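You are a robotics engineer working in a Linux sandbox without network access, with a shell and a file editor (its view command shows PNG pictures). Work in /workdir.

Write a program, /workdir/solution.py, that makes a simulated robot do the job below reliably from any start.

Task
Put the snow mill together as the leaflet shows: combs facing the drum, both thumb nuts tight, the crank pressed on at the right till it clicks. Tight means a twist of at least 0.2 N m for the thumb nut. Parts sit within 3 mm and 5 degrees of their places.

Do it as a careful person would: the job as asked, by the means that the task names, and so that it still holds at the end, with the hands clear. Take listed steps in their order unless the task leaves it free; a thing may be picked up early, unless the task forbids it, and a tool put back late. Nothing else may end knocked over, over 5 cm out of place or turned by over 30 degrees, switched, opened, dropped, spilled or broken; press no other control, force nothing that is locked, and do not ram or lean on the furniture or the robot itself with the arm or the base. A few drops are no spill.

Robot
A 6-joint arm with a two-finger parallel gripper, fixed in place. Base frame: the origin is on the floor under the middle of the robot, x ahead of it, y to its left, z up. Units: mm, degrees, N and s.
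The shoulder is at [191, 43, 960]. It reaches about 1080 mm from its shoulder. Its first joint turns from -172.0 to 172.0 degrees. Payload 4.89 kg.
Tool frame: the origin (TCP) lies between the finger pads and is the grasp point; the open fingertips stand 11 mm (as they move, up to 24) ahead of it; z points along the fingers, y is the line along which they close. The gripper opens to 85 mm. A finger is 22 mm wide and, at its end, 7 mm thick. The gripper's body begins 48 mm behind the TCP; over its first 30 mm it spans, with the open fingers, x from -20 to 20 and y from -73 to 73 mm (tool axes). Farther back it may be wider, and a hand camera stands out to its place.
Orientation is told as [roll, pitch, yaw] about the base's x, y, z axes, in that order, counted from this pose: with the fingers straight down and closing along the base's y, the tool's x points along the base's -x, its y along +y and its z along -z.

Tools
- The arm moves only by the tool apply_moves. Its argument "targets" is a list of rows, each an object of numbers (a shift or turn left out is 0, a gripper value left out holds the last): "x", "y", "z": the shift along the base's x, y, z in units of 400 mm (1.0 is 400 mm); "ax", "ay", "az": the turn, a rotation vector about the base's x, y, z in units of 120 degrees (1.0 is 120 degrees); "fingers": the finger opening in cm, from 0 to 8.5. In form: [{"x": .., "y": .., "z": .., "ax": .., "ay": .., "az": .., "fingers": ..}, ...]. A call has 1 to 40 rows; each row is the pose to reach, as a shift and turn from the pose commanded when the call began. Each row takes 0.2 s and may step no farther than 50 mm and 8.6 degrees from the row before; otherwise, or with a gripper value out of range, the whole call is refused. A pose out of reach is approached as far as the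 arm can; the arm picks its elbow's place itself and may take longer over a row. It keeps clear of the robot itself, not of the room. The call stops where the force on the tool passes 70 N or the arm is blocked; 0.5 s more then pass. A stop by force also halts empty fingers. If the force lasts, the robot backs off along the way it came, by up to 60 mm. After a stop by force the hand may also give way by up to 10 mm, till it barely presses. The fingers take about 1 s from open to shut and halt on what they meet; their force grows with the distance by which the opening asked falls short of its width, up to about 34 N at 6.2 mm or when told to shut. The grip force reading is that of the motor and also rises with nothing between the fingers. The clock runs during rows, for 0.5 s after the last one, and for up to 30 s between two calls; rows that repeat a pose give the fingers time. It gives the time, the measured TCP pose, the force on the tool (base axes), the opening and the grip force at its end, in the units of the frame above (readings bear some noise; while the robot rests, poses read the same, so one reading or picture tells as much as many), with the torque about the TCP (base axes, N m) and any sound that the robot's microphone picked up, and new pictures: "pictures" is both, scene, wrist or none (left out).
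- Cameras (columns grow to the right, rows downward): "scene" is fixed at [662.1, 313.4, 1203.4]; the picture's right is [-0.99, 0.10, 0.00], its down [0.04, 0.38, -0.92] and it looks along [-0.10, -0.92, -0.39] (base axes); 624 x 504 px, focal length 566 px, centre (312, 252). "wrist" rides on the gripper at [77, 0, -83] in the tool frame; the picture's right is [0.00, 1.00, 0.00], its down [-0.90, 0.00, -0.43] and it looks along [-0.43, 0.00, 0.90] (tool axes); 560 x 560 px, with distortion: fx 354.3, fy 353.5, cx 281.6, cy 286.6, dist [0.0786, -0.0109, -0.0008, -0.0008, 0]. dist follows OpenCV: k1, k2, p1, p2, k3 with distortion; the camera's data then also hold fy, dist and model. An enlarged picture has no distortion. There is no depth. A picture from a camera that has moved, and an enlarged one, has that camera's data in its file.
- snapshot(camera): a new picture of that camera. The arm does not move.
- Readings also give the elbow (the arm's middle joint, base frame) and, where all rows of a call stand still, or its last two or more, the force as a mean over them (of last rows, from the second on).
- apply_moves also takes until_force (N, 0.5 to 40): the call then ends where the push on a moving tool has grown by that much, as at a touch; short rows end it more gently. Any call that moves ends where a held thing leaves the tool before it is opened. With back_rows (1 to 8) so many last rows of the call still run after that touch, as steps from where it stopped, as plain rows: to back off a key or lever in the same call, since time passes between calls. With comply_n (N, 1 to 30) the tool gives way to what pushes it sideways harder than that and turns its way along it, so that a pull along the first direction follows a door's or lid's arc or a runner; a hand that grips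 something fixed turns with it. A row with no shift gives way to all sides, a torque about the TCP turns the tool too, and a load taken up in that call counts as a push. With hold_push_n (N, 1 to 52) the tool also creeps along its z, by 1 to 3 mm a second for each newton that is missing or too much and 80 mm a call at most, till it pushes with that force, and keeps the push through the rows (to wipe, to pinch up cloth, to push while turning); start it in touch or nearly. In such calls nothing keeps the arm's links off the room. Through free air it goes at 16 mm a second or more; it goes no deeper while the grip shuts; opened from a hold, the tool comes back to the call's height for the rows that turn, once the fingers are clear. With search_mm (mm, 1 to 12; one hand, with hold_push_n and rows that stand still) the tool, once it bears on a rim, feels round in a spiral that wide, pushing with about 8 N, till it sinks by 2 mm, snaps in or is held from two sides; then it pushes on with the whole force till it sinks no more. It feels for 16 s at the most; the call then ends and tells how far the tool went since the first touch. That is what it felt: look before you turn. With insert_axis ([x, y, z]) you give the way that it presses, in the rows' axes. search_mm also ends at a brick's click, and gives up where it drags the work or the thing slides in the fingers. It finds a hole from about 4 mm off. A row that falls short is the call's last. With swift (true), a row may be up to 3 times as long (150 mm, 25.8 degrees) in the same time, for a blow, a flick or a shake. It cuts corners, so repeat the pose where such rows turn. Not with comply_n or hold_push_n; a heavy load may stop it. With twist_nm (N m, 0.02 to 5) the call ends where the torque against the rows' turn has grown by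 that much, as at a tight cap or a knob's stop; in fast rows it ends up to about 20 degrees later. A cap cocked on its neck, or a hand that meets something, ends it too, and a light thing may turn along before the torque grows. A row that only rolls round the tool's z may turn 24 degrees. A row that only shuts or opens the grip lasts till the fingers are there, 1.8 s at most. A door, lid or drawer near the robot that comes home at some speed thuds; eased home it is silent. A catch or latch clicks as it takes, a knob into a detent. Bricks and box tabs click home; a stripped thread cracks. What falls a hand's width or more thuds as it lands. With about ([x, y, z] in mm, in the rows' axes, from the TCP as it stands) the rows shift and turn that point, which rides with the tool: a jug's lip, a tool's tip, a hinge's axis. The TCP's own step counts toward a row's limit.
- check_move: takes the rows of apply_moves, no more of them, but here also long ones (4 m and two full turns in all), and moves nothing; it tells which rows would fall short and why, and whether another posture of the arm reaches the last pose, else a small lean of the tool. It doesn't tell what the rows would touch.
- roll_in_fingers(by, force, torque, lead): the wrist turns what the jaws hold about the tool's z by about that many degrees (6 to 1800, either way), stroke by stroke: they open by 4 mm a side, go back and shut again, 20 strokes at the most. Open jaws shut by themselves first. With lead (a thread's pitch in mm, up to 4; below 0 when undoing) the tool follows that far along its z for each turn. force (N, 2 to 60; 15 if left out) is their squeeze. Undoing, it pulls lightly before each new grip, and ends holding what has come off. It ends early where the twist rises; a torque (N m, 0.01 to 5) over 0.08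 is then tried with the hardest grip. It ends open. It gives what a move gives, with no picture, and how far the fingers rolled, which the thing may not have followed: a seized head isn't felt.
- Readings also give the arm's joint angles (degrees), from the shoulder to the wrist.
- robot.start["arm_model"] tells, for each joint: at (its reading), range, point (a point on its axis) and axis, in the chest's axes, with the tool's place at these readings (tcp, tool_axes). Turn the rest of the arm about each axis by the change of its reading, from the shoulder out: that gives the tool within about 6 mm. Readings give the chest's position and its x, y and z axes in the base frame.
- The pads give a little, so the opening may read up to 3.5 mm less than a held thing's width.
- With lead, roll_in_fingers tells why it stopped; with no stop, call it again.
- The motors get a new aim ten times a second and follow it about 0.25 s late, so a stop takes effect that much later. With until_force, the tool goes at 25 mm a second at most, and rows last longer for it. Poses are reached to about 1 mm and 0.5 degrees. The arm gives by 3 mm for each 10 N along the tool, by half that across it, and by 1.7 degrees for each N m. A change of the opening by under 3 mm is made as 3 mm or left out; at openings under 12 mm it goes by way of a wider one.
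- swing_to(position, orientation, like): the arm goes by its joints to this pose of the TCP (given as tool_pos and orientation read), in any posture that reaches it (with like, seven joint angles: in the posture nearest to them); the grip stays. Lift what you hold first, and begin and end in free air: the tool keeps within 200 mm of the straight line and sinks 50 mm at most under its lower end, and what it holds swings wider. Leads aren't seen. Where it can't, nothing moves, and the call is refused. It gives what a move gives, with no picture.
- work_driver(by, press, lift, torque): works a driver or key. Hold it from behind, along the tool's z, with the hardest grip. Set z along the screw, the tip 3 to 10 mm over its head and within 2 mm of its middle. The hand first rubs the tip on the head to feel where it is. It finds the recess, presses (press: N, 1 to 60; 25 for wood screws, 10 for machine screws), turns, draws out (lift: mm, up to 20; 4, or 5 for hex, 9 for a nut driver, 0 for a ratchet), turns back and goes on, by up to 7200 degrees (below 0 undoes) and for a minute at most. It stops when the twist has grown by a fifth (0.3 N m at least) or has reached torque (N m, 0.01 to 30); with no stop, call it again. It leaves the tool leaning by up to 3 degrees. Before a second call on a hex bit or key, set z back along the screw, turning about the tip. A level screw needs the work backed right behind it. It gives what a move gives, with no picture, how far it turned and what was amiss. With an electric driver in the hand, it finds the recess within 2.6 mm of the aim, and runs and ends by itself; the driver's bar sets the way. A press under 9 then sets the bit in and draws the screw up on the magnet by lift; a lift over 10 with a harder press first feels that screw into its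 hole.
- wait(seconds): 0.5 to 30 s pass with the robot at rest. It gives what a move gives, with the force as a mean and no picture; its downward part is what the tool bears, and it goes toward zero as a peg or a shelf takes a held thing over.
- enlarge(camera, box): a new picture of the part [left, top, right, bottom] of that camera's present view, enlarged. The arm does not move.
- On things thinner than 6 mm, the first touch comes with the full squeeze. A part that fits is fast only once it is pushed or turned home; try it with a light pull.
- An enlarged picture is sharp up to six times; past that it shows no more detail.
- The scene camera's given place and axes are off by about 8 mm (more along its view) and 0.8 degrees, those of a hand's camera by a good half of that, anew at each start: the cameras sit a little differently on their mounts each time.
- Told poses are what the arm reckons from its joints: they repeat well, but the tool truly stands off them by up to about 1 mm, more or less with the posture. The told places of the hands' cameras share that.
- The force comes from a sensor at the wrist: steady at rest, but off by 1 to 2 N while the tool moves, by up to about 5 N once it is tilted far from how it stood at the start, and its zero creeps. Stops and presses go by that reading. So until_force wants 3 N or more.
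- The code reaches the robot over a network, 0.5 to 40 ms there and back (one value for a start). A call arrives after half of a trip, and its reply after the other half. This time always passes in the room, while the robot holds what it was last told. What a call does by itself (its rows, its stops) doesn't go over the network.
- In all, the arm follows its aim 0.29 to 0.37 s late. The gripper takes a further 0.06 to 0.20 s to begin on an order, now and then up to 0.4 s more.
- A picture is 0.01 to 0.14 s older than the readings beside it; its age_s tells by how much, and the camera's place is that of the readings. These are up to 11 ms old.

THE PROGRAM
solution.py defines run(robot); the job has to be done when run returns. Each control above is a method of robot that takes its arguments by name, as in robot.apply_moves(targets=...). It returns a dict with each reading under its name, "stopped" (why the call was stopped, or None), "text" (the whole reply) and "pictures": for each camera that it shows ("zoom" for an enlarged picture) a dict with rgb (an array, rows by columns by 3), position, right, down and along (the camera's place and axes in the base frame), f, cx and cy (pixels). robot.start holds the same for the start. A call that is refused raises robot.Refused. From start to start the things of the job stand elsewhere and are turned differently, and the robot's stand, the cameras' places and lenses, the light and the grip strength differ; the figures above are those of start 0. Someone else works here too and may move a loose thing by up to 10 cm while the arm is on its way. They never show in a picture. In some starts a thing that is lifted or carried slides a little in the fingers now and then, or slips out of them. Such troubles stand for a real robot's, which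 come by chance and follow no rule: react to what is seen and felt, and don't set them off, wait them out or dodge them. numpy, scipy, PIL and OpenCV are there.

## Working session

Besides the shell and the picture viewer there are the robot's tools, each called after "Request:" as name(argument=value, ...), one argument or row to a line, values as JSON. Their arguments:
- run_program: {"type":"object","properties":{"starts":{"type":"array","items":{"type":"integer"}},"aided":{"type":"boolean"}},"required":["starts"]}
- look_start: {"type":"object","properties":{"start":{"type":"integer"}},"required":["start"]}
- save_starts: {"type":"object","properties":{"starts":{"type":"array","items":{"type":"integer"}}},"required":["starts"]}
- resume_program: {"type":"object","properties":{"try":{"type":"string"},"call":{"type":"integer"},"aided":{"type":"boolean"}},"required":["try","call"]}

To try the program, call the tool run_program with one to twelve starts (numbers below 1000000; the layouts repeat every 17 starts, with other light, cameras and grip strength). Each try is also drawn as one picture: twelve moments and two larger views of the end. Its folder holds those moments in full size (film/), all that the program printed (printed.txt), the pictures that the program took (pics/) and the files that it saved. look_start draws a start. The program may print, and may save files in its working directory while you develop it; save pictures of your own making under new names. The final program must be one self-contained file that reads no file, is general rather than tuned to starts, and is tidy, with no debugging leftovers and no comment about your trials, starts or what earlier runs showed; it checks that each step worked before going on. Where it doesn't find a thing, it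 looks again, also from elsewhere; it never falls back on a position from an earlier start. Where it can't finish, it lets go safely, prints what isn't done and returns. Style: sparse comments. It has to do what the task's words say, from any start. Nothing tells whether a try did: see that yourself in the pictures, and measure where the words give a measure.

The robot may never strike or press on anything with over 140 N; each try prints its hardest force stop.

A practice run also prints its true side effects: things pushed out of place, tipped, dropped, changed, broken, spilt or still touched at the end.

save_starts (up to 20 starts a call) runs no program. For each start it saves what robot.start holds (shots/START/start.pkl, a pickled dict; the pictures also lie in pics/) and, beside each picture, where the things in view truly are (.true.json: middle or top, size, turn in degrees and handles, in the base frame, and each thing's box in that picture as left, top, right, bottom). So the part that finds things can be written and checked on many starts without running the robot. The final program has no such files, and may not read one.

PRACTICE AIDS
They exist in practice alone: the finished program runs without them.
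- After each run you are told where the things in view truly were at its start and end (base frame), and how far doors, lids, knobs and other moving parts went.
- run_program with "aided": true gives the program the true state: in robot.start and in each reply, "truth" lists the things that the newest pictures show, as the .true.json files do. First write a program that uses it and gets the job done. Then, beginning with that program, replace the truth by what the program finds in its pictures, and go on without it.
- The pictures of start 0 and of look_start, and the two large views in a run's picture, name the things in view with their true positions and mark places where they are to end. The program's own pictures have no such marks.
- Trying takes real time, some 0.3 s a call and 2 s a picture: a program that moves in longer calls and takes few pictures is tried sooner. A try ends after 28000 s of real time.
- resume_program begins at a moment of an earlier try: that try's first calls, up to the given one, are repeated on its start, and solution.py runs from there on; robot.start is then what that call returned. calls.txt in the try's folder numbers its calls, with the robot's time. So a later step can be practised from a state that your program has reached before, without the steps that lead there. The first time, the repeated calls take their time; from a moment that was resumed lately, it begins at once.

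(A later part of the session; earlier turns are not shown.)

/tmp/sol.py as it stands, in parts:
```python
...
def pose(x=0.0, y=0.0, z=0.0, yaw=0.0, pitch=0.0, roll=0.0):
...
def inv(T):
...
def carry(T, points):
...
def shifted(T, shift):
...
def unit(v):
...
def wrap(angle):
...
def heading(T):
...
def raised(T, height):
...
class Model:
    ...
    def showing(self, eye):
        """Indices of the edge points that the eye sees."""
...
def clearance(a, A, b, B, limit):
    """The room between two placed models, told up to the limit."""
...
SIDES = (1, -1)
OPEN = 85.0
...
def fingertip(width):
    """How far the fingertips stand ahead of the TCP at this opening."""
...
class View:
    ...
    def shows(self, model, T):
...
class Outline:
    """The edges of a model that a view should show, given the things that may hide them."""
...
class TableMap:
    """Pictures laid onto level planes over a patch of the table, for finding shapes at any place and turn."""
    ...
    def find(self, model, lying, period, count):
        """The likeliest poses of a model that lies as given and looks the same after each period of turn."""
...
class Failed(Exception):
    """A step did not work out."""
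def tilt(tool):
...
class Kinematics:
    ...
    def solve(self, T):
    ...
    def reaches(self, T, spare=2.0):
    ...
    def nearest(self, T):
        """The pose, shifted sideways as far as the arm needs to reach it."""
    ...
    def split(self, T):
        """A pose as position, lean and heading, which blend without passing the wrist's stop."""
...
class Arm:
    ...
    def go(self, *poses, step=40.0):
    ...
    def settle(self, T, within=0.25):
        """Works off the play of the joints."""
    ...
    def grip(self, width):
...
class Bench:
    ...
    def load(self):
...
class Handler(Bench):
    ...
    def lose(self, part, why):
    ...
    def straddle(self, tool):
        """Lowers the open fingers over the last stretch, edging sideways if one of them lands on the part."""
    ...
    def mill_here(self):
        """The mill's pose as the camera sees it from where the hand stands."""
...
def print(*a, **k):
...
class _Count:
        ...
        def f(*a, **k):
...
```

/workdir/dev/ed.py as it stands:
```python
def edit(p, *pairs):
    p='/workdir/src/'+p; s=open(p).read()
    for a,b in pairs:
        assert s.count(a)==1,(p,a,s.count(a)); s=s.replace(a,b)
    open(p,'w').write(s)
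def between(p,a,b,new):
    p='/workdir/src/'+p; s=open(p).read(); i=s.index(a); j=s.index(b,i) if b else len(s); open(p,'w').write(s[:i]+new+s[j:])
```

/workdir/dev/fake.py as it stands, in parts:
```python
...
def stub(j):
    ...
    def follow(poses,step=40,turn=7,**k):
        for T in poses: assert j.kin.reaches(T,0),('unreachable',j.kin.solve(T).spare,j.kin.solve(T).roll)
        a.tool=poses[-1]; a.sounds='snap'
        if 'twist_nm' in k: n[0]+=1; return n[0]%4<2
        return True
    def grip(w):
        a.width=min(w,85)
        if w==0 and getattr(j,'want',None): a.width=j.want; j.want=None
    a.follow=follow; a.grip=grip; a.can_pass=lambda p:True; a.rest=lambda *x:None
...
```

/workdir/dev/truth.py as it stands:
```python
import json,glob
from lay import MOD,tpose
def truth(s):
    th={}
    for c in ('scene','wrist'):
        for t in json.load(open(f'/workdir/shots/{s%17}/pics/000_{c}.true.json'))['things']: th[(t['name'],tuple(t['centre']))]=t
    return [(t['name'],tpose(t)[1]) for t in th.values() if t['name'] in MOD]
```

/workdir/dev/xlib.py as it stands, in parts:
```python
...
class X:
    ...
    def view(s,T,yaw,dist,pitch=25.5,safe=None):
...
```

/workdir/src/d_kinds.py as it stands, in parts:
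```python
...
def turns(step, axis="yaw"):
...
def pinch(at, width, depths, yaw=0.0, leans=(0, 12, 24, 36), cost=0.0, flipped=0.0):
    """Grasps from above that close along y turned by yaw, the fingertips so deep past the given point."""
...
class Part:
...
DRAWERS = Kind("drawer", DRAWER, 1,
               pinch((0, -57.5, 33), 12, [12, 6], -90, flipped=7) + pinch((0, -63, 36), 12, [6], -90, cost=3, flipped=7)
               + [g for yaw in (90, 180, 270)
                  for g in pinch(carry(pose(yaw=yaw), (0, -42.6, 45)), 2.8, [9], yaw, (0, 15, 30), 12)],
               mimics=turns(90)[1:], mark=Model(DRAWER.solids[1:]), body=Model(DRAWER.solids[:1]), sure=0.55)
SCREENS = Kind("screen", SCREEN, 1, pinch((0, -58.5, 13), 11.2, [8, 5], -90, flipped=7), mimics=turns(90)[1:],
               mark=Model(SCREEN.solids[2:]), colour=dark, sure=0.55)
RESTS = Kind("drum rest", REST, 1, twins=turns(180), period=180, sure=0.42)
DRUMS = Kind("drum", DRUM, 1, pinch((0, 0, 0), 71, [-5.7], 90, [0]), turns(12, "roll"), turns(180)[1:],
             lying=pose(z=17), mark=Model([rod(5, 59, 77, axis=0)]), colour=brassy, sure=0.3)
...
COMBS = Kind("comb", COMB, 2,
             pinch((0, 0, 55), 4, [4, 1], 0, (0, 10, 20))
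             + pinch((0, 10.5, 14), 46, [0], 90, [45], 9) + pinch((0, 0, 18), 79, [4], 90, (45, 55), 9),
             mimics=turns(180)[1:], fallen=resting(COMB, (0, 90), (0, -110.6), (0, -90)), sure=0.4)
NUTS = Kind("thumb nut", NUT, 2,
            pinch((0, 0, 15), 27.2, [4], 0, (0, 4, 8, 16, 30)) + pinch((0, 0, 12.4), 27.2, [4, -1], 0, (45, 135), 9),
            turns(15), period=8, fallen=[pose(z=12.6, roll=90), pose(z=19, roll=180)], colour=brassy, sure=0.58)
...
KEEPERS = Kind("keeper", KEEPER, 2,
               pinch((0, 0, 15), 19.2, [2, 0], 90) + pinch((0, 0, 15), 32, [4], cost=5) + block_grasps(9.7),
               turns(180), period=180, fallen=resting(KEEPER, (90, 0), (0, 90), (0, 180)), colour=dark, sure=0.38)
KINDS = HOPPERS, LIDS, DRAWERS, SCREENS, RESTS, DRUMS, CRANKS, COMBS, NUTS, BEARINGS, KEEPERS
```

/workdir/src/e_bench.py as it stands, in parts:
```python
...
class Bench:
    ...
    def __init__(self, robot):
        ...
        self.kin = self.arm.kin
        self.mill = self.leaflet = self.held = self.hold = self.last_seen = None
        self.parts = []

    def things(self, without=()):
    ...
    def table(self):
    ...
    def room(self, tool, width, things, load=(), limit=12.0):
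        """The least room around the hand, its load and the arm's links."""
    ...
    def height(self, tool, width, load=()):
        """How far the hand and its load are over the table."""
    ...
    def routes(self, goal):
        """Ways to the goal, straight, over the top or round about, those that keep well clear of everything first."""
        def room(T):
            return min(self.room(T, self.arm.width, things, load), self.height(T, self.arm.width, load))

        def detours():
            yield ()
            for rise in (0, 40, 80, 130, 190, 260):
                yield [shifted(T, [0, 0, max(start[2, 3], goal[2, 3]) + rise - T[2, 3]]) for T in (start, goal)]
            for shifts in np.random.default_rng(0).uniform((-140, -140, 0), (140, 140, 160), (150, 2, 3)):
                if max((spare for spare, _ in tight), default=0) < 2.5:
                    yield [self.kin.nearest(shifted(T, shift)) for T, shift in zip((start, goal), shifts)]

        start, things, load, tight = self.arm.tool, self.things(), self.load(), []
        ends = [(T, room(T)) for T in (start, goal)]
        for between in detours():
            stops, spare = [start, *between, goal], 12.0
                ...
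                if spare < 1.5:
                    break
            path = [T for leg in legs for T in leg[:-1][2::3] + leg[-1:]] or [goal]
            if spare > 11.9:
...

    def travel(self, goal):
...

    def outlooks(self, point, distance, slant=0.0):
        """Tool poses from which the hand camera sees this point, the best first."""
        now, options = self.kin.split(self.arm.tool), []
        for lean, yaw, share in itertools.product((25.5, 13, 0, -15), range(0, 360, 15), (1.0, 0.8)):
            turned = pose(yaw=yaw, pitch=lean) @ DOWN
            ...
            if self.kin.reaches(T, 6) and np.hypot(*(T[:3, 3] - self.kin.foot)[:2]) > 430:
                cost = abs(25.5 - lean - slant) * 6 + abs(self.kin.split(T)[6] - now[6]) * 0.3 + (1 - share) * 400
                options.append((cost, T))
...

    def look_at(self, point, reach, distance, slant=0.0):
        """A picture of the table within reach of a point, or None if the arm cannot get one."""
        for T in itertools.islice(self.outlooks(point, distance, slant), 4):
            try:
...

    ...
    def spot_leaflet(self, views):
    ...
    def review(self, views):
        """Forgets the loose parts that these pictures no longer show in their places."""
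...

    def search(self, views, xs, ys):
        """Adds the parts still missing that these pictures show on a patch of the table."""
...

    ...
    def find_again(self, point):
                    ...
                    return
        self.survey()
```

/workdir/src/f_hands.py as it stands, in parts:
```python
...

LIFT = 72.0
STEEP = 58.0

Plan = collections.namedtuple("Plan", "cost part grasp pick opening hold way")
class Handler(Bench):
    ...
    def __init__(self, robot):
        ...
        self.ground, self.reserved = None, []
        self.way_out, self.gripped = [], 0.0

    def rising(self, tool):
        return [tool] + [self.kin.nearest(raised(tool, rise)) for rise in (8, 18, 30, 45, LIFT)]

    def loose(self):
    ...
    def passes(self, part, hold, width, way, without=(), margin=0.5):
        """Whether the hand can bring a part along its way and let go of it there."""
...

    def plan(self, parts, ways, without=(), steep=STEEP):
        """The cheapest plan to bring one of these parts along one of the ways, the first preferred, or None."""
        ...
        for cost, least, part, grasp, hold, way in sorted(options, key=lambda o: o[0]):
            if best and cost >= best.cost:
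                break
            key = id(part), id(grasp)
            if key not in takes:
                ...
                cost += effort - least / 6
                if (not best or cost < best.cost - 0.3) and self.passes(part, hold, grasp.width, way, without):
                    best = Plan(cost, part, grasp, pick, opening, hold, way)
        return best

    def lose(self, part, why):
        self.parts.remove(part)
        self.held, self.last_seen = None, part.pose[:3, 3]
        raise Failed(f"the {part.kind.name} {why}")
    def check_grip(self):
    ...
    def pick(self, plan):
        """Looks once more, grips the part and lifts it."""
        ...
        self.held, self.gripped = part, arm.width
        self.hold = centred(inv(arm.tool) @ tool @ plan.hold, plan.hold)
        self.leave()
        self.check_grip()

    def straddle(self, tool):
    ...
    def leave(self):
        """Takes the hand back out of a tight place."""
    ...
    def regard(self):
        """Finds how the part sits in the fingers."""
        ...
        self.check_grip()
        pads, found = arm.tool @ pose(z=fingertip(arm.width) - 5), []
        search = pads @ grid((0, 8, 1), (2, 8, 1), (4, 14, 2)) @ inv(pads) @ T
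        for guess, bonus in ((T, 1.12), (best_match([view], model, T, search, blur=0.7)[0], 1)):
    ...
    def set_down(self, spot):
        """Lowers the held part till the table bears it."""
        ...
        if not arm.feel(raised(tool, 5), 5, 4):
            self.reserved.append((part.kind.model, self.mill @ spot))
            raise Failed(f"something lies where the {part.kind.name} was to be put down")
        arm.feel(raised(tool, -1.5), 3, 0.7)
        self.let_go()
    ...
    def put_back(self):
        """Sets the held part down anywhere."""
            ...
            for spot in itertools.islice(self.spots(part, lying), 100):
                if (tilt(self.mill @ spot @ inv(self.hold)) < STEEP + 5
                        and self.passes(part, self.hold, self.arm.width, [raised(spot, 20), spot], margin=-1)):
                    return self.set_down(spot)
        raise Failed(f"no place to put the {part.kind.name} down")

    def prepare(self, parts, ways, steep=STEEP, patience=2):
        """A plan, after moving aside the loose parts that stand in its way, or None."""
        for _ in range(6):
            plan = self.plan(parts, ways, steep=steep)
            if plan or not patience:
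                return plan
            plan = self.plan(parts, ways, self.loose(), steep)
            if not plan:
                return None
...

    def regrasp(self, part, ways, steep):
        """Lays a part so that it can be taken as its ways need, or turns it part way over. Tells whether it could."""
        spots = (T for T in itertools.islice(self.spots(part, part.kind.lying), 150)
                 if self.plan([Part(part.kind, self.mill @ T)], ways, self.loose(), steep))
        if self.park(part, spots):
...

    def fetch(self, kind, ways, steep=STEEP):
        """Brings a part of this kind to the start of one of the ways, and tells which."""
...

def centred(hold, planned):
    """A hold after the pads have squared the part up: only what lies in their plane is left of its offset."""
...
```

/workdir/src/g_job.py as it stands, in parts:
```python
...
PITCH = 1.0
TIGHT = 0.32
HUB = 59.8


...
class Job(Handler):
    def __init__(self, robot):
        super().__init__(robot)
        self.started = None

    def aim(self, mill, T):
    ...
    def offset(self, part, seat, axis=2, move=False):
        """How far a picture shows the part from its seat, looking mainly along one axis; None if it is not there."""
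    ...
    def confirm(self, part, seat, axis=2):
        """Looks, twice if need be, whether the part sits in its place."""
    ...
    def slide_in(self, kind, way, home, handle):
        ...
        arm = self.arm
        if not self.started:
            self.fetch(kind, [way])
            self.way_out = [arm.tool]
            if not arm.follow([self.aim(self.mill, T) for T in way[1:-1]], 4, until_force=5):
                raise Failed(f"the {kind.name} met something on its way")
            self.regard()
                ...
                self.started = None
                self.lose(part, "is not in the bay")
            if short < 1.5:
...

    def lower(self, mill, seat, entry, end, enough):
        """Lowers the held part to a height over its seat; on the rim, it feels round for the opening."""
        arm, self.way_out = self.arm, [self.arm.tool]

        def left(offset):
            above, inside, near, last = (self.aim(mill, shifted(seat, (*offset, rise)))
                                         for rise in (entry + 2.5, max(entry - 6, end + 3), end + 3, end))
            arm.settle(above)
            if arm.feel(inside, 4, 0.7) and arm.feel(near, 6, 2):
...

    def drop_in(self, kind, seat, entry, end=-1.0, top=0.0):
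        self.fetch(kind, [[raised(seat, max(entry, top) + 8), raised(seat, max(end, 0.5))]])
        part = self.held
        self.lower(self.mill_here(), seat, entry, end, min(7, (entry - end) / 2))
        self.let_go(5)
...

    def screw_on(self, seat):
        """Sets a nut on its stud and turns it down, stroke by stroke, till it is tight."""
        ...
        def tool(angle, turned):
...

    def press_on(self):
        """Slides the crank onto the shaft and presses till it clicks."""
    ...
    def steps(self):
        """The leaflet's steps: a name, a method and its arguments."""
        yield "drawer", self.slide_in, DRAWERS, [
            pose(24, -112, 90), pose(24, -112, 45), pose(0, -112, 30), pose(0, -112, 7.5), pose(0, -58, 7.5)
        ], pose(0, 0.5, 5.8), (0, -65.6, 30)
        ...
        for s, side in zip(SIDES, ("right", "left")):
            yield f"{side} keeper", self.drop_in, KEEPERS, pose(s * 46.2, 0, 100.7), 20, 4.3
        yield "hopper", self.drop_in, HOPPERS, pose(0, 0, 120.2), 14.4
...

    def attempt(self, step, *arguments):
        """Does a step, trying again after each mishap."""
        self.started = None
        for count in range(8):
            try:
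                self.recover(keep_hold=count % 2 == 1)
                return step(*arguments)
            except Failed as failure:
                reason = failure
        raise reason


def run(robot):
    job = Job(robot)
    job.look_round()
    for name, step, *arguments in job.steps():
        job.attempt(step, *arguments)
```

View /workdir/start0/pics/000_scene.png

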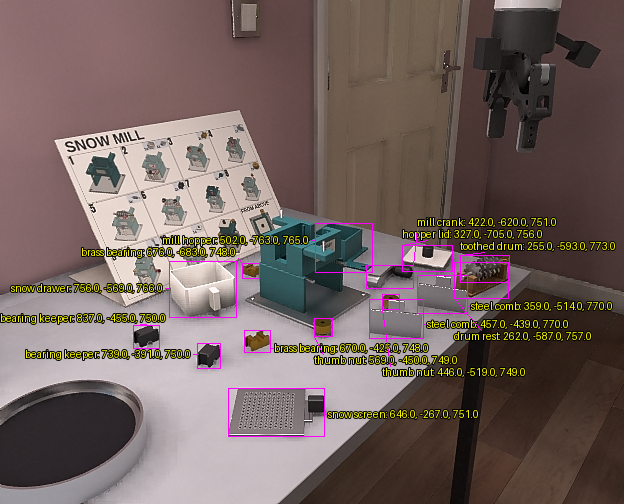

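```bash
cd /workdir && for r in runs/023_* runs/024*; do echo "== $r"; cut -c1-170 $r/printed.txt | head -12; done; cat runs/023_start0/log.txt | cut -c1-150 | head -150
```

```text
== runs/023_start0
cpu 58
== runs/023_start10
cpu 56
== runs/023_start11
   ! the drawer is no longer there (call 100, view 20)
cpu 45
== runs/023_start12
   ! the screen does not slide in (call 248, view 29)
   ! the screen does not slide in (call 287, view 32)
   ! no place to put the screen down (call 289, view 32)
   ! the screen does not slide in (call 328, view 35)
   ! no place to put the screen down (call 330, view 35)
   ! the screen does not slide in (call 369, view 38)
   ! no place to put the screen down (call 371, view 38)
   ! the screen does not slide in (call 410, view 41)
FAILED Failed('the screen does not slide in') [('run', 1706), ('_nattempt', 1774), ('attempt', 1699), ('attempt', 1696), ('slide_in', 1542)]
cpu 34
== runs/023_start13
   ! the comb is no longer there (call 262, view 36)
   ! the comb is no longer there (call 345, view 51)
   ! no way to bring the comb to the mill (call 354, view 53)
   ! no way to bring the comb to the mill (call 354, view 53)
   ! no way to bring the comb to the mill (call 354, view 53)
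   ! no way to bring the comb to the mill (call 354, view 53)
   ! no way to bring the comb to the mill (call 354, view 53)
   ! no way to bring the comb to the mill (call 354, view 53)
   ! no way to bring the comb to the mill (call 354, view 53)
FAILED Failed('no way to bring the comb to the mill') [('run', 1706), ('_nattempt', 1774), ('attempt', 1699), ('attempt', 1696), ('drop_in', 1575), ('fetch', 1401)]
cpu 64
== runs/023_start14
   ! the comb is no longer there (call 72, view 18)
   ! something lies where the thumb nut was to be put down (call 165, view 32)
   ! no way to bring the comb to the mill (call 387, view 53)
   ! no way to bring the comb to the mill (call 387, view 53)
   ! no way to bring the comb to the mill (call 387, view 53)
   ! no way to bring the comb to the mill (call 387, view 53)
   ! no way to bring the comb to the mill (call 387, view 53)
   ! no way to bring the comb to the mill (call 387, view 53)
   ! no way to bring the comb to the mill (call 387, view 53)
   ! no way to bring the comb to the mill (call 387, view 53)
FAILED Failed('no way to bring the comb to the mill') [('run', 1706), ('_nattempt', 1774), ('attempt', 1699), ('attempt', 1696), ('drop_in', 1575), ('fetch', 1401)]
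cpu 56
== runs/023_start16
   ! the keeper is not in its place (call 514, view 62)
   ! no way to bring the keeper to the mill (call 603, view 84)
   ! no way to bring the keeper to the mill (call 603, view 84)
   ! no way to bring the keeper to the mill (call 603, view 84)
   ! no way to bring the keeper to the mill (call 603, view 84)
   ! no way to bring the keeper to the mill (call 603, view 84)
   ! no way to bring the keeper to the mill (call 603, view 84)
   ! no way to bring the keeper to the mill (call 603, view 84)
FAILED Failed('no way to bring the keeper to the mill') [('run', 1706), ('_nattempt', 1774), ('attempt', 1699), ('attempt', 1696), ('drop_in', 1575), ('fetch', 1401)]
cpu 92
== runs/023_start2
cpu 50
== runs/023_start4
   ! the comb is no longer there (call 285, view 42)
   ! the arm stopped short: stopped in row 6: the held thing left the tool; the commanded pose is now the measured one (call 353, view 49)
   ! the comb slipped out of the fingers (call 353, view 49)
   ! the comb is no longer there (call 400, view 60)
   ! no way to bring the comb to the mill (call 441, view 70)
   ! no way to bring the comb to the mill (call 441, view 70)
   ! no way to bring the comb to the mill (call 441, view 70)
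   ! no way to bring the comb to the mill (call 441, view 70)
   ! no way to bring the comb to the mill (call 441, view 70)
FAILED Failed('no way to bring the comb to the mill') [('run', 1706), ('_nattempt', 1774), ('attempt', 1699), ('attempt', 1696), ('drop_in', 1575), ('fetch', 1401)]
cpu 76
== runs/023_start6
   ! the comb is no longer there (call 72, view 18)
   ! the drawer does not slide in (call 199, view 34)
   ! the drawer lies otherwise than thought (call 215, view 36)
   ! the drawer does not slide in (call 271, view 40)
   ! the drawer lies otherwise than thought (call 287, view 42)
   ! the arm stopped short: stopped in row 4: the held thing left the tool; the commanded pose is now the measured one (call 430, view 55)
   ! the bearing slipped out of the fingers (call 430, view 55)
   ! the keeper does not sit right (call 673, view 83)
   ! the keeper is not in its place (call 738, view 89)
   ! not found: keeper (call 827, view 111)
   ! no way to bring the keeper to the mill (call 892, view 127)
   ! no way to bring the keeper to the mill (call 892, view 127)
== runs/023_start7
   ! something lies where the thumb nut was to be put down (call 89, view 19)
   ! the comb is no longer there (call 107, view 21)
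cpu 50
== runs/023_start9
   ! the keeper does not sit right (call 485, view 59)
   ! the keeper does not go in (call 555, view 62)
   ! the keeper does not sit right (call 610, view 69)
   ! the keeper does not sit right (call 658, view 75)
   ! the keeper is not in its place (call 704, view 81)
   ! no way to bring the keeper to the mill (call 769, view 97)
   ! no way to bring the keeper to the mill (call 769, view 97)
   ! no way to bring the keeper to the mill (call 769, view 97)
FAILED Failed('no way to bring the keeper to the mill') [('run', 1706), ('_nattempt', 1774), ('attempt', 1699), ('attempt', 1696), ('drop_in', 1575), ('fetch', 1401)]
cpu 76
== runs/024_start4
   ! the arm stopped short: stopped in row 6: the held thing left the tool; the commanded pose is now the measured one (call 2, view 0)
stop [  51.1  -123.03  168.57   -0.31   -0.21   -0.16] time_s: 489.3
tool_pos: [431.6, -632.6, 981.8]
orientation: [-0.6, 0.1, -135.1]
force: [-0.5, 0.0, -0.1]
moment: [-0.01, -0.1, -0.01]
width: 0.0
grip_force: 25.7
joint angles: [-70.0, 34.6, 0.0, 67.9, 101.9, 90.1, 65.0]
elbow: [148.9, -224.2, 1310.0]
joints allow a turn about the tool's z of: [110.0, -240.0]
chest position: [-0.1, 0.4, 959.9]
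CAL [ 589.42 -576.09  738.39   -0.02    0.23 -134.96] [ 1.2   3.88  4.03  0.12 -0.14 -0.13] 0.7850716632757426
  == step 0 call 65 view 17
park comb [-126. -144.    0.    0.    0.  -60.] 0.2
  locate comb 0.62 [-0.31 -0.72 -0.14 -0.01  0.    0.15]
  grip comb 4.1 4 [-0.6 -0.2  0.5]
  regard [0.69 0.62] [-0.45 -0.05 -0.26  0.06  0.38 -0.15] [-0.34 -0.33 -1.48]
park thumb nut [ 160. -160.    0.    0.    0.    0.] 0.1
  locate thumb nut 0.81 [-0.26 -0.08 -0.11  0.    0.01 -2.03]
  grip thumb nut 24.8 27.2 [-0.1  0.1  0.2]
  regard [0.72 0.65] [-0.94 -0.04  0.17  0.04 -0.04  0.  ] [ 0.13  0.13 -0.45]
fetch drawer 2.4 0 28
  locate drawer 0.81 [-0.58  0.52 -0.32 -0.   -0.    0.3 ]
  grip drawer 12.1 12 [ 0.1 -0.4  0.6]
  regard [0.97 0.87] [-0.4  -0.    0.13  0.08  0.02 -0.14] [-0.12 -0.15 -0.1 ]
  regard [1.  0.9] [ 0.09 -0.02  0.11  0.41  0.04  0.04] [ 0.02 -0.23 -0.12]
  mill [ 0. -0.  0.  0.  0. -0.] 0.0
  slid 0 0 0.6
  push 35 0.06245534982567938 [-1.   0.3  0. ]
  == step 1 call 168 view 25
fetch screen 2.2 0 27.2
  locate screen 0.83 [-0.47  0.69 -0.6  -0.    0.   -0.08]
  grip screen 12.1 11.2 [ 0.7 -0.4  0.4]
  regard [0.82 0.74] [-0.59  0.1  -0.41 -0.17 -0.34 -0.07] [ 0.1  -0.02 -1.58]
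  regard [0.73 0.73] [ 0.    0.02  0.1  -0.07  0.18 -0.17] [-0.07 -0.31 -0.96]
  mill [-0.26  0.24 -0.03 -0.    0.   -0.03] 0.78
  slid 0 0 0.7
  push 15 -0.25120125332846727 [-1.   0.1  0.5]
  == step 2 call 211 view 29
fetch bearing 0.3 0 35.2
  locate bearing 0.59 [ 0.07  0.4   0.06 -0.   -0.    0.7 ]
  grip bearing 19.2 19.2 [ 0.3 -0.1  0.6]
  regard [0.65 0.57] [-0.25 -0.04 -0.16  0.18  0.28 -0.1 ] [-0.15 -0.07 -0.12]
  mill [-0.36 -0.23  0.11 -0.    0.02 -0.03] 0.75
  lower [0. 0.] [ 0.37 -0.28  0.15 -0.01 -0.05 -0.01]
  confirm bearing [-0.11 -0.44  0.03  0.19 -0.11 -0.06] 0.95 0.53
  == step 3 call 248 view 33
park bearing [-140.   80.    0.    0.    0.   60.] 15.4
  locate bearing 0.57 [ 0.66 -0.4   0.45 -0.    0.    0.49]
  grip bearing 32.0 32 [0.8 0.5 0.6]
  regard [0.65 0.59] [ 0.07 -0.04 -0.85  0.09  0.28 -0.23] [ 0.33 -0.17 -0.25]
fetch bearing 0.7 0 35.2
  locate bearing 0.53 [ 0.02 -0.16  0.26 -0.   -0.    0.04]
  grip bearing 19.2 19.2 [-0.2 -0.1  0.4]
  regard [0.63 0.57] [ 0.1  -0.06 -0.69 -0.04  0.14 -0.09] [ 0.28 -0.36 -0.09]
  mill [ 0.09 -0.06  0.33 -0.01  0.   -0.07] 0.78
  lower [0. 0.] [ 0.31 -0.08 -0.54  0.19  0.09 -0.18]
  confirm bearing [ 0.14 -0.25  0.23  0.17  0.03  0.05] 0.93 0.47
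  == step 4 call 311 view 39
fetch comb 0.4 0 20
  locate comb 0.63 [-0.01 -0.7  -0.09 -0.01 -0.    0.46]
  grip comb 4.1 4 [ 0.3  0.  -0.2]
  regard [0.64 0.58] [-0.32 -0.02  0.1  -0.   -0.36  0.  ] [ 0.41  0.24 -0.99]
  mill [-0.09  0.02  0.07  0.01 -0.   -0.03] 0.81
  lower [0. 0.] [-0.04 -0.25  0.38 -0.17  0.06 -0.01]
  confirm comb [ 0.69  0.01  0.82 -0.25 -0.27  0.37] 0.75 0.52
  == step 5 call 348 view 43
fetch comb 0.6 0 20
  locate comb 0.64 [ 0.81  0.27 -0.11 -0.01  0.    0.13]
  grip comb 4.1 4 [-0.2  0.  -0.2]
  regard [0.67 0.62] [-0.29  0.02  0.06 -0.05 -0.39 -0.06] [ 0.51 -0.22 -1.16]
  mill [-0.16  0.12 -0.2   0.02  0.01 -0.06] 0.72
  lower [0. 0.] [-0.54 -0.07  0.11  0.    0.4  -0.22]
  confirm comb [ 0.09 -0.11  0.42 -0.44  0.33  0.48] 0.7 0.52
  == step 6 call 385 view 47
fetch drum 0.1 0 85.0
  locate drum 0.58 [-0.88 -0.06 -0.2   0.   -0.    0.21]
  grip drum 70.4 71 [ 0.6 -0.3  0.2]
  regard [0.48 0.42] [-0.21 -0.    0.19  0.01 -0.02  0.25] [ 0.33  0.37 -3.19]
  mill [-0.04 -0.1   0.2  -0.02  0.01  0.04] 0.71
  lower [0. 0.] [-0.22 -0.27  0.14 -0.56  0.02 -0.03]
  confirm drum [-0.14 -0.42 -0.5   0.01  0.12  0.02] 0.74 0.39
  == step 7 call 419 view 51
fetch keeper 0.3 0 35.2
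  locate keeper 0.59 [ 0.17  0.35  0.18 -0.01  0.    1.34]
  grip keeper 19.2 19.2 [0.5 0.  0.4]
  regard [0.65 0.58] [ 0.26 -0.05 -0.24  0.12  0.46 -0.37] [0.15 0.14 0.56]
  mill [-0.53 -0.01  0.17 -0.01  0.03 -0.04] 0.68
  lower [0. 0.] [-0.29 -0.11  4.36 -0.13  0.11 -0.23]
  confirm keeper [-0.87 -0.28  0.1  -0.05 -0.09 -0.04] 0.91 0.58
  == step 8 call 456 view 55
fetch keeper 0.3 0 35.2
  locate keeper 0.58 [ 0.03  0.6   0.07  0.   -0.   -0.4 ]
  grip keeper 19.2 19.2 [0.3 0.1 0.1]
  regard [0.6  0.53] [-0.22 -0.06 -0.05 -0.26  0.16  0.01] [0.12 0.25 0.45]
  mill [-0.19  0.05  0.44 -0.03  0.01 -0.05] 0.79
  lower [0. 0.] [-0.25  0.12 16.67 -0.16  0.2   0.09]
  lower [-0.55  0.  ] [-0.04  0.45  4.97 -0.26  0.   -0.31]
  confirm keeper [-0.35 -0.5  -0.36  0.17  0.1   0.04] 0.93 0.53
  == step 9 call 498 view 59
fetch hopper 0.1 0 85.0
  locate hopper 0.83 [-1.45  0.32 -0.45 -0.01  0.01 -0.33]
  grip hopper 78.0 78 [ 0.4  1.  -0.1]
  regard [0.91 0.81] [-0.48  0.06  0.1  -0.21 -0.19 -0.05] [ 0.14 -0.15 -1.36]
  mill [-0.29 -0.15  0.09  0.    0.01 -0.04] 0.83
  lower [0. 0.] [-0.07  0.3   0.15  0.18 -0.05  0.05]
  confirm hopper [-0.41 -0.16 -0.43  0.08 -0.09  0.04] 0.82 0.82
  == step 10 call 535 view 63
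fetch thumb nut 0.1 0 43.2
  locate thumb nut 0.84 [-0.51 -0.41 -0.07 -0.   -0.01  1.94]
  grip thumb nut 24.8 27.2 [0.4 0.  0.3]
  regard [0.68 0.61] [-0.2  -0.03 -0.02 -0.06  0.04  0.01] [-0.09  0.17 -0.13]
  mill [-0.11  0.    0.06 -0.   -0.   -0.02] 0.78
  lower [0. 0.] [-0.05 -0.25  7.11 -0.07 -0.13 -0.03]
  span 160 -150 7.110995243906245
  stroke -150 150 [0.  3.5 3.5] [-0.04, 0.06, 0.01] 24.8
  stroke -150 460 [0.  0.2 3.2] [-0.04, 0.07, -0.01] 24.8
  stroke -150 770 [-0.8 -0.5  0.5] [0.0, 0.03, 0.03] 24.8
  stroke -150 1080 [0.4 3.6 0.3] [-0.06, 0.09, -0.01] 24.8
  stroke -150 1390 [-1.6  3.9  0.7] [-0.11, 0.01, 0.01] 24.8
  stroke -150 1700 [0.  1.9 3.5] [-0.04, 0.07, 0.02] 24.8
  stroke -150 2010 [-0.2  3.3  2.8] [-0.11, 0.07, 0.02] 24.8
   ~ 1054.2 637 {'stopped': 'stopped in row 21: the torque grew by the amount asked; the commanded pose is now the measured one'}
  stroke 36 2134 [0.  0.6 0.8] [-0.08, 0.05, -0.09] 24.8
   ~ 1076.6 645 {'stopped': 'stopped in row 38: the torque grew by the amount asked; the commanded pose is now the measured one'}
  stroke 107 2187 [0.6 0.4 0.1] [-0.09, 0.09, -0.18] 24.8
  confirm thumb nut [ 0.   -0.62  1.11  0.2  -0.07 -0.06] 0.94 0.83
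  == step 11 call 650 view 67
park thumb nut [-140. -100.    0.    0.    0.    0.] 5.3
  locate thumb nut 0.82 [-0.39  0.16 -0.14 -0.    0.   -1.02]
  grip thumb nut 26.0 27.2 [0.6 0.3 0.7]
  regard [0.83 0.74] [-0.41 -0.06  0.37 -0.02 -0.18  0.  ] [ 0.39  0.23 -0.21]
fetch thumb nut 0.1 0 43.2
  locate thumb nut 0.83 [ 0.33 -0.48 -0.12  0.    0.02 -5.79]
  grip thumb nut 26.9 27.2 [0.5 0.7 0.6]
  regard [0.77 0.68] [-0.24 -0.03 -0.29  0.04  0.11  0.01] [ 0.47  0.44 -0.12]
  mill [-0.47  0.02  0.18  0.    0.02 -0.01] 0.68
  lower [0. 0.] [ 0.82  0.05  6.85  0.03 -0.28 -0.04]
  span 160 -150 6.849367862523991
  stroke -150 150 [ 3.1 -3.6  0.3] [-0.21, 0.15, 0.0] 26.4
  stroke -150 460 [6.5 2.  0.3] [-0.09, 0.02, 0.0] 26.9
  stroke -150 770 [4.  3.5 2.7] [-0.11, 0.11, 0.01] 26.9
   ~ 1263.0 738 {'stopped': 'stopped in row 9: the torque grew by the amount asked; the commanded pose is now the measured one'}
  stroke -45 975 [1.2 0.8 0.2] [-0.09, 0.0, -0.06] 26.9
  stroke -150 1285 [ 5.5 -2.3  6.9] [-0.03, -0.07, -0.01] 24.8
  stroke -150 1595 [10.2  0.5  0.5] [-0.1, -0.12, 0.03] 24.8
  stroke -150 1905 [10.1 -1.8  0.5] [-0.07, -0.06, 0.0] 24.8
   ~ 1511.5 793 {'stopped': 'stopped in row 23: the torque grew by the amount asked; the commanded pose is now the measured one'}
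  stroke -109 2174 [0.8 0.3 0.4] [-0.05, 0.08, 0.0] 25.2
  confirm thumb nut [-0.02 -0.02  0.16 -0.05  0.08 -0.  ] 0.93 0.77
  == step 12 call 798 view 73
fetch crank 2.7 3 85.0
  locate crank 0.6 [ 0.3  -0.76 -0.08  0.01 -0.    0.21]
  grip crank 82.8 82.8 [ 0.5  0.1 -0.2]
  regard [0.71 0.65] [-0.57  0.29  0.06  0.23  1.05  0.04] [ 0.5   0.22 -0.7 ]
  mill [-0.26 -0.33 -0.14  0.02  0.    0.  ] 0.73
  crank [0. 0.] [65.99 -0.06 99.4   9.89  0.11  0.07]
   ~ 1565.5 828 {'heard': 'snap'}
  press 8 [59.12 -0.04 99.7  10.19 -0.1  -0.02] snap
  hangs [ 59.8  -0.  100.  -89.    0.    0. ] 0.6256475063265703
  confirm crank [-0.16  0.12 -0.07  0.26 -0.09 -0.24] 0.66 0.63
```

```bash
cd /workdir/dev && cat > /tmp/e1.py <<'EOF'
from ed import *
edit('d_kinds.py',
('''pinch((0, -57.5, 33), 12, [12, 6], -90, flipped=7) + pinch((0, -63, 36), 12, [6], -90, cost=3, flipped=7)''',
 '''pinch((0, -57.5, 33), 12, [12, 6], -90, flipped=20) + pinch((0, -63, 36), 12, [6], -90, cost=3, flipped=20)'''),
('''2.8, [9], yaw, (0, 15, 30), 12)]''','''2.8, [9], yaw, (0, 15, 30), 15)]'''),
('''[8, 5], -90, flipped=7)''','''[8, 5], -90, flipped=20)'''),
('''pinch((0, 0, 15), 19.2, [2, 0], 90)''','''pinch((0, 0, 15), 19.2, [1, 0], 90)'''))

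edit('e_bench.py',
('self.held = self.hold = self.last_seen = None','self.held = self.hold = None'),
('''        """Ways to the goal, straight, over the top or round about, those that keep well clear of everything first."""
''','''        """Ways to the goal, straight, over the top or round about, those that keep well clear of everything first.
        A load stays low for as long as it can, so that it has not far to fall."""
'''),
('''        def detours():
            yield ()
''','''        def detours():
            order = 1 if start[2, 3] < goal[2, 3] else -1
            low, high = (start, goal)[::order]
            away, climb = (low - high)[:3, 3] * [1, 1, 0], (high - low)[2, 3]
            for rise, back in itertools.product((0, 15, 30) if load else (), (50, 75, 100, 130, 160, 200)):
                if climb > rise + 15 and back < np.linalg.norm(away):
                    beside = shifted(high, back * unit(away))
                    yield [self.kin.nearest(T) for T in (raised(low, rise), raised(beside, rise - climb), beside)][::order]
            yield ()
'''),
('for rise in (0, 40, 80, 130, 190, 260):','for rise in (0, 15, 30, 50, 80, 130, 190, 260):'),
('''            path = [T for leg in legs for T in leg[:-1][2::3] + leg[-1:]] or [goal]''',
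 '''            path = [T for leg in legs for T in leg[:-1][stride - 1::stride] + leg[-1:]] or [goal]'''),
('''        ends = [(T, room(T)) for T in (start, goal)]
''','''        ends, stride = [(T, room(T)) for T in (start, goal)], 2 if load else 3
'''),
('''    def outlooks(self, point, distance, slant=0.0):
        """Tool poses from which the hand camera sees this point, the best first."""
        now, options = self.kin.split(self.arm.tool), []
''','''    def outlooks(self, point, distance, slant=0.0, roll=None):
        """Tool poses from which the hand camera sees this point, those nearest the slant and the wrist's roll first."""
        roll, options = self.kin.solve(self.arm.tool).roll if roll is None else roll, []
'''),
('abs(self.kin.split(T)[6] - now[6]) * 0.3','abs(self.kin.solve(T).roll - roll) * 0.3'),
('def look_at(self, point, reach, distance, slant=0.0):','def look_at(self, point, reach, distance, slant=0.0, roll=None):'),
('self.outlooks(point, distance, slant), 4)','self.outlooks(point, distance, slant, roll), 4)'))

between('e_bench.py','    def search(self',None,'''    def fits_in(self, kind, T):
        """Whether a part at this pose would be another one than those known."""
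        middle = carry(T, kind.model.middle)
        return (all(clearance(kind.model, T, *thing, 0) > -1.5 for thing in self.things())
                and all(np.linalg.norm(carry(p.pose, kind.model.middle) - middle) > 14
                        for p in self.parts if p.kind is kind))

    def search(self, views, xs, ys, fallen=False):
        """Adds the parts still missing that these pictures show on a patch of the table."""
        def weigh(T, reach=2.0):
            T, score = self.weigh(kind, T, views, known, reach)
            if score > kind.sure:
                seen = sum(Outline(view, model, T, known).weights.sum() for view in views if view.shows(model, T))
                score *= min(1, seen / model.weights[model.showing(carry(inv(T), T[:3, 3] + [3, 2, 900]))].sum())
            return score, T

        plan = None
        for kind in self.missing():
            model, known = kind.model, self.things()
            if plan is None or kind in (COMBS, NUTS):
                plan = TableMap(views, self.mill, xs, ys, known)
            guesses = plan.find(model, kind.lying, kind.period, 10 + 8 * kind.count)
            if kind is DRUMS:
                guesses += [p.pose @ pose(z=33) @ flip for p in self.parts if p.kind is RESTS for flip in turns(180)]
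            for lying in kind.fallen if fallen else ():
                guesses += plan.find(model, lying, 360, 10)
            found = sorted(map(weigh, guesses), key=lambda f: -f[0])
            found += [weigh(T @ mimic, 4) for _, T in found[:3] for mimic in kind.mimics if T[2, 2] > 0.9]
            found.sort(key=lambda f: -f[0])
            print("  search", kind.name, np.array([f[0] for f in found[:5]]), np.array([f[1][2, 2] for f in found[:5]]), end=" ")
            for score, T in found:
                if score > kind.sure and kind in self.missing() and self.fits_in(kind, T):
                    self.parts.append(Part(kind, T))
                    print("%.2f" % score, carry(inv(self.mill) @ T, kind.model.middle)[:2].round(), end=" ")
            print()

    def missing(self):
        return [kind for kind in KINDS if sum(p.kind is kind for p in self.parts) < kind.count]

    def hunt(self, views, xs, ys):
        """Searches a patch for parts that may have fallen over, and looks closely at each that turns up."""
        known, checked = list(self.parts), []
        for _ in range(4):
            self.parts = list(known)
            self.search(views, xs, ys, True)
            points = [carry(p.pose, p.kind.model.middle) for p in self.parts if p not in known]
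            points = [a for a in points if all(np.linalg.norm(a - b) > 40 for b in checked)]
            if not points:
                return
            for point, roll in itertools.product(points, (-110, 0, 110)):
                views += filter(None, [self.look_at(point, 90, 220, 25, roll)])
            checked += points

    def survey(self, fallen=False):
        """Looks over the table, from above and then from other sides, till all parts are found."""
        views = []
        for slant, shift in ((0, 0), (25, 50), (35, -50)):
            for x, y in ((0, -170), (-260, -170), (-260, 60), (0, 70), (240, 60), (240, -170)):
                views += filter(None, [self.look_at(carry(self.mill, [x + shift, y, 10]), 190, 340, slant)])
            self.spot_leaflet(views)
            self.review(views)
            (self.hunt if fallen or slant > 30 else self.search)(views, (-450, 420), (-330, 230))
            if not self.missing():
                return

    def find_again(self, point):
        """Looks what has changed around a point, and then, for what is missing, all over the table."""
        views, (x, y, _) = [], carry(inv(self.mill), point)
        for shots in (((0, 0, 0), (25, 0, -40)), ((0, 70, 30), (0, -70, 30))):
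            for slant, dx, dy in shots:
                views += filter(None, [self.look_at(carry(self.mill, [x + dx, y + dy, 10]), 170, 300, slant)])
            self.review(views)
            self.hunt(views, (x - 190, x + 190), (y - 190, y + 190))
            if not self.missing():
                return
        self.survey(True)
''')

edit('f_hands.py',
('''LIFT = 72.0
STEEP = 58.0
''','''HOVER = 72.0
LIFT = 42.0
STEEP = 58.0
AWKWARD = 15.0
'''),
('''        self.way_out, self.gripped = [], 0.0
''','''        self.way_out, self.gripped, self.doubt = [], 0.0, None
'''),
('(8, 18, 30, 45, LIFT)','(8, 18, 30, LIFT, HOVER)'),
('def plan(self, parts, ways, without=(), steep=STEEP):','def plan(self, parts, ways, without=(), steep=STEEP, limit=np.inf):'),
('''            if best and cost >= best.cost:
                break
''','''            if cost >= limit:
                break
'''),
('''                if (not best or cost < best.cost - 0.3) and self.passes(part, hold, grasp.width, way, without):
                    best = Plan(cost, part, grasp, pick, opening, hold, way)
''','''                if cost < limit and self.passes(part, hold, grasp.width, way, without):
                    best, limit = Plan(cost, part, grasp, pick, opening, hold, way), cost - 0.3
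'''),
('self.held, self.last_seen = None, part.pose[:3, 3]','self.held, self.doubt = None, part.pose[:3, 3]'),
('''        self.hold = centred(inv(arm.tool) @ tool @ plan.hold, plan.hold)
        self.leave()
''','''        self.hold = centred(inv(arm.tool) @ tool @ plan.hold, plan.hold)
        self.way_out.pop()
        self.leave()
'''),
('''        pads, found = arm.tool @ pose(z=fingertip(arm.width) - 5), []
''','''        pads, found = arm.tool @ pose(z=fingertip(arm.width) - 5), [(0.85 * self.held.kind.sure, T)]
'''),
('''            self.reserved.append((part.kind.model, self.mill @ spot))
''','''            self.reserved.append((part.kind.model, self.mill @ spot))
            self.doubt = tool[:3, 3]
'''),
('''                if (tilt(self.mill @ spot @ inv(self.hold)) < STEEP + 5
                        and self.passes(part, self.hold, self.arm.width, [raised(spot, 20), spot], margin=-1)):
                    return self.set_down(spot)
''','''                tool = self.mill @ spot @ inv(self.hold)
                spot = raised(spot, max(0.0, 1 - self.height(tool, self.arm.width)))
                if tilt(tool) < STEEP + 15 and self.passes(part, self.hold, self.arm.width, [raised(spot, 20), spot]):
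                    return self.set_down(spot)
'''),
('def prepare(self, parts, ways, steep=STEEP, patience=2):','def prepare(self, parts, ways, steep=STEEP, limit=np.inf, patience=2):'),
('plan = self.plan(parts, ways, steep=steep)','plan = self.plan(parts, ways, (), steep, limit)'),
('plan = self.plan(parts, ways, self.loose(), steep)\n','plan = self.plan(parts, ways, self.loose(), steep, limit)\n'),
('def regrasp(self, part, ways, steep):','def regrasp(self, part, ways, steep, limit):'),
('ways, self.loose(), steep))','ways, self.loose(), steep, limit))'))
between('f_hands.py','    def fetch(self','def centred','''    def arrange(self, kind, ways, steep):
        """A plan for a part of this kind, after whatever shifting of parts it takes to make one, if possible an easy one."""
        for limit in (AWKWARD, np.inf):
            for _ in range(3):
                parts = [p for p in self.loose() if p.kind is kind]
                if not parts:
                    self.doubt = carry(self.mill, [0, -100, 0])
                    raise Failed(f"the {kind.name} is not found")
                plan = self.prepare(parts, ways, steep, limit)
                if plan:
                    return plan
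                if not any(self.regrasp(part, ways, steep, limit) for part in parts):
                    break
        self.doubt = parts[0].pose[:3, 3]
        raise Failed(f"no way to bring the {kind.name} to the mill")

    def fetch(self, kind, ways, steep=STEEP):
        """Brings a part of this kind to the start of one of the ways, and tells which."""
        if self.held and self.held.kind is not kind:
            self.recover(False)
        if not self.held:
            plan = self.arrange(kind, ways, steep)
            print("fetch", kind.name, round(plan.cost, 1), round(tilt(plan.pick)), plan.opening)
            self.pick(plan)
            ways = [plan.way]
        for way in ways:
            if self.passes(self.held, self.hold, self.arm.width, way, margin=-1.5):
                self.travel(self.mill @ way[0] @ inv(self.hold))
                self.regard()
                if self.passes(self.held, self.hold, self.arm.width, way, margin=-1.5):
                    return way
        self.put_back()
        raise Failed(f"the {kind.name} has slid in the fingers")

    def recover(self, keep_hold):
        """Gets the hand clear and looks again where something is amiss."""
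        self.leave()
        self.check_grip()
        if self.held and not (keep_hold and self.doubt is None):
            self.put_back()
        if self.doubt is not None:
            if self.height(self.arm.tool, self.arm.width) < HOVER:
                self.arm.go(*self.rising(self.arm.tool)[2:], step=20)
            self.arm.grip(OPEN)
            self.find_again(self.doubt)
            self.doubt = None


''')

edit('g_job.py',
('''                raise Failed(f"the {kind.name} met something on its way")''',
 '''                self.doubt = arm.tool[:3, 3]
                raise Failed(f"the {kind.name} met something on its way")'''),
('''    def lower(self, mill, seat, entry, end, enough):
        """Lowers the held part to a height over its seat; on the rim, it feels round for the opening."""
''','''    def lower(self, mill, seat, entry, end, enough, hug=0.0):
        """Lowers the held part to a height over its seat; on the rim, it feels round for the opening.
        Once inside, the part keeps to the right by hug."""
'''),
('''            above, inside, near, last = (self.aim(mill, shifted(seat, (*offset, rise)))
                                         for rise in (entry + 2.5, max(entry - 6, end + 3), end + 3, end))
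''','''            stops = (0, entry + 2.5), (0, max(entry - 6, end + 3)), (hug, min(entry - 6, end + 6)), (hug, end)
            above, inside, near, last = (self.aim(mill, shifted(seat, (offset[0] + x, offset[1], max(z, end))))
                                         for x, z in stops)
'''),
('''    def drop_in(self, kind, seat, entry, end=-1.0, top=0.0):''','''    def drop_in(self, kind, seat, entry, end=-1.0, top=0.0, hug=0.0):'''),
('''entry, end, min(7, (entry - end) / 2))''','''entry, end, 2 if hug else min(7, (entry - end) / 2), hug)'''),
('''KEEPERS, pose(s * 46.2, 0, 100.7), 20, 4.3''','''KEEPERS, pose(s * 46.2, 0, 100.7), 20, 4.8, 0, s * 0.7'''),
('''            pose(24, -112, 90), pose(24, -112, 45), pose(0, -112, 30),''','''            pose(24, -112, 45), pose(0, -112, 30),'''),
('''        self.survey()
        if self.missing():
            raise Failed("not found: " + ", ".join(kind.name for kind in self.missing()))
''','''        self.survey()
        if len(self.parts) < 8:
            raise Failed("the parts are not in sight")
'''))
EOF
python /tmp/e1.py 2>&1 || PYTHONPATH=. python /tmp/e1.py; grep -n "last_seen" ../src/*.py
```

```text
Traceback (most recent call last):
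  File "/tmp/e1.py", line 1, in <module>
    from ed import *
ModuleNotFoundError: No module named 'ed'
```

```bash
cd /workdir/dev && cat > /tmp/e2.py <<'EOF'
from ed import *
edit('g_job.py',
('''            stops = (0, entry + 2.5), (0, max(entry - 6, end + 3)), (hug, min(entry - 6, end + 6)), (hug, end)
            above, inside, near, last = (self.aim(mill, shifted(seat, (offset[0] + x, offset[1], max(z, end))))
                                         for x, z in stops)
''','''            depth = max(entry - 6, end + 3)
            stops = (0, entry + 2.5), (0, depth), (hug, min(depth, end + 5)), (hug, end)
            above, inside, near, last = (self.aim(mill, shifted(seat, (offset[0] + x, offset[1], z))) for x, z in stops)
'''))
between('g_job.py','    def screw_on(self','    def press_on','''    def tighten(self, part, tool, seat):
        """Turns a nut down its stud, stroke by stroke, from this tool pose. Tells whether it came tight."""
        arm, stud, things = self.arm, shifted(self.mill, (part.pose - self.mill)[:3, 3]), self.things([part])
        grasp, travel = inv(stud) @ tool, (stud - self.mill @ seat)[2, 3]

        def at(angle, turned):
            return stud @ pose(z=-min(travel, PITCH * turned / 360), yaw=angle) @ grasp

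        def free(angle):
            return (abs(self.kin.solve(tool).roll - angle) < 160
                    and all(self.kin.reaches(T) and self.room(T, NUT_GAP, things, limit=1) > 0.5
                            for T in (at(angle, 0), at(angle, np.inf))))

        first, last = (max([0, *itertools.takewhile(free, range(s * 10, s * 200, s * 10))], key=abs) for s in SIDES)
        print("  span", first, last, travel)
        angle, turned, snug, tight = 0.0, 0.0, False, False
        for _ in range(60):
            arm.grip(0)
            if not 22 < arm.width < 29:
                break
            stops = np.linspace(angle, last, 2 + int(angle - last) // 20)[1:]
            arm.follow([at(a, turned + angle - a) for a in stops], turn=1.5 if snug else 7, twist_nm=TIGHT if snug else 0.08)
            met, middle = "torque" in str(arm.reply["stopped"]), (angle + last) / 2
            now = middle + wrap(heading(inv(stud) @ arm.tool @ inv(grasp)) - middle)
            turned, angle = turned + angle - now, first
            print("  stroke", round(now), round(turned), arm.force, arm.reply["moment"], arm.width)
            tight, snug = snug and met, snug or met
            if tight or turned > 3600:
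                break
            arm.grip(NUT_GAP)
            arm.go(*(at(a, turned) for a in np.linspace(now, first, 2 + int(first - now) // 20)[1:]))
            arm.settle(at(first, turned))
        arm.grip(NUT_GAP)
        self.way_out = self.rising(arm.tool)[2:]
        self.leave()
        return tight

    def screw_on(self, seat):
        """Sets a nut on its stud and turns it till it is tight."""
        arm = self.arm
        if self.started in self.parts:
            part = self.started
            self.travel(self.rising(part.pose @ inv(self.hold))[-1])
            arm.grip(NUT_GAP)
            if not self.straddle(part.pose @ inv(self.hold)):
                self.lose(part, "is not on its stud")
        else:
            self.fetch(NUTS, [[raised(seat, 20), raised(seat, 0.5)]], steep=9)
            self.lower(self.mill_here(), seat, 11.2, 5.5, 3)
            part, self.started, self.held = self.held, self.held, None
            part.pose = arm.tool @ self.hold
        tight = self.tighten(part, arm.tool, seat)
        self.confirm(part, seat)
        if not tight:
            raise Failed("the thumb nut is not tight")

''')
edit('g_job.py',('TIGHT = 0.32\n','TIGHT = 0.32\nNUT_GAP = 34.0\n'),
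('''        if not self.started:
            self.fetch(kind, [way])''','''        if self.started not in self.parts:
            self.fetch(kind, [way])'''),
('''                self.started = None
                self.lose(part, "is not in the bay")''','''                self.lose(part, "is not in the bay")'''),
('''        """The leaflet's steps: a name, a method and its arguments."""
''','''        """The leaflet's steps: a name, a method and its arguments."""
'''))
between('g_job.py','    def attempt(self',None,'''    def attempt(self, step, *arguments):
        """Does a step, trying again after each mishap."""
        self.started = None
        for count in range(10):
            try:
                self.recover(keep_hold=count % 2 == 1)
                return step(*arguments)
            except (Failed, self.robot.Refused) as failure:
                reason = failure
        raise Failed(reason)

    def withdraw(self):
        """Puts down what is held and takes the hand up and away."""
        self.doubt = None
        for move in (lambda: self.recover(False), lambda: self.travel(self.kin.nearest(raised(self.arm.tool, 80)))):
            try:
                move()
            except (Failed, self.robot.Refused) as failure:
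                print("While withdrawing:", failure)


def run(robot):
    job = Job(robot)
    to_do = list(job.steps())
    try:
        job.attempt(job.look_round)
        while to_do:
            job.attempt(*to_do[0][1:])
            del to_do[0]
    except Failed as failure:
        print(f"Stopped, because {failure}. Not fitted:", ", ".join(name for name, *_ in to_do))
    job.withdraw()
''')
EOF
PYTHONPATH=. python /tmp/e2.py; python - <<'EOF'
import pickle,glob
S=pickle.load(open('states.pkl','rb'))
for r in glob.glob('/workdir/runs/023_*'):
    s=int(r.split('start')[1]); L=pickle.load(open(r+'/log.pkl','rb'))
    if s not in (13,14,4,6,7): S[s]=L['states'][0]
pickle.dump(S,open('states.pkl','wb')); print(sorted(S))
EOF
sed -i "s/if 'twist_nm' in k: n\[0\]+=1; return n\[0\]%4<2/if 'twist_nm' in k: n[0]+=1; a.reply=dict(stopped='torque' if n[0]%4>1 else None,moment=0); return n[0]%4<2/; s/if w==0 and getattr(j,'want',None): a.width=j.want; j.want=None/if w==0 and getattr(j,'want',None): a.width=j.want; j.want=None\n        if w==0 and sys._getframe(1).f_code.co_name=='tighten': a.width=25/" fake.py
(python fake.py 0 1 2 3 4 5 6 7 8 > /tmp/f1.txt 2>&1 & python fake.py 9 10 11 12 13 14 15 16 > /tmp/f2.txt 2>&1; wait); cat /tmp/f1.txt /tmp/f2.txt
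```

```text
[0, 1, 2, 3, 5, 8, 9, 10, 11, 12, 16]
0 36 s; park comb ; park thumb nut ; park bearing ; park thumb nut 
1 21 s; park comb ; thumb nut 4.9 8 35.2
2 30 s; park thumb nut ; park thumb nut ; park crank 
3 15 s; 
4 21 s; park drawer ; park thumb nut ; keeper 4.2 12 35.2; hopper 9.3 24 85.0;   span 40 -30 5.5
5 40 s; park thumb nut ; park comb ; park bearing ; park thumb nut 
6 25 s; park comb ; park thumb nut ; drawer 21.0 0 28; screen 20.8 0 27.2
7 23 s; park thumb nut ; park comb ; park thumb nut ; hopper 5.0 12 85.0
8 16 s; park bearing ; keeper 4.0 12 35.2
9 25 s; park thumb nut ; bearing 4.1 12 35.2; bearing 10.1 24 27.2; park keeper 
10 35 s; park drawer ; park thumb nut ; park comb ; park thumb nut 
11 20 s; park thumb nut ; park comb 
12 22 s; park thumb nut ; park comb ; drawer 20.9 0 28; park screen ; screen 6.1 12 27.2; keeper 4.1 12 35.2; park keeper ;   span 40 -50 5.499993
13 20 s; park thumb nut ; park comb 
14 18 s; park comb ; park thumb nut ; keeper 8.0 24 35.2
15 28 s; park thumb nut ; park thumb nut ; park keeper 
16 26 s; park thumb nut ; park thumb nut ; park bearing 
```

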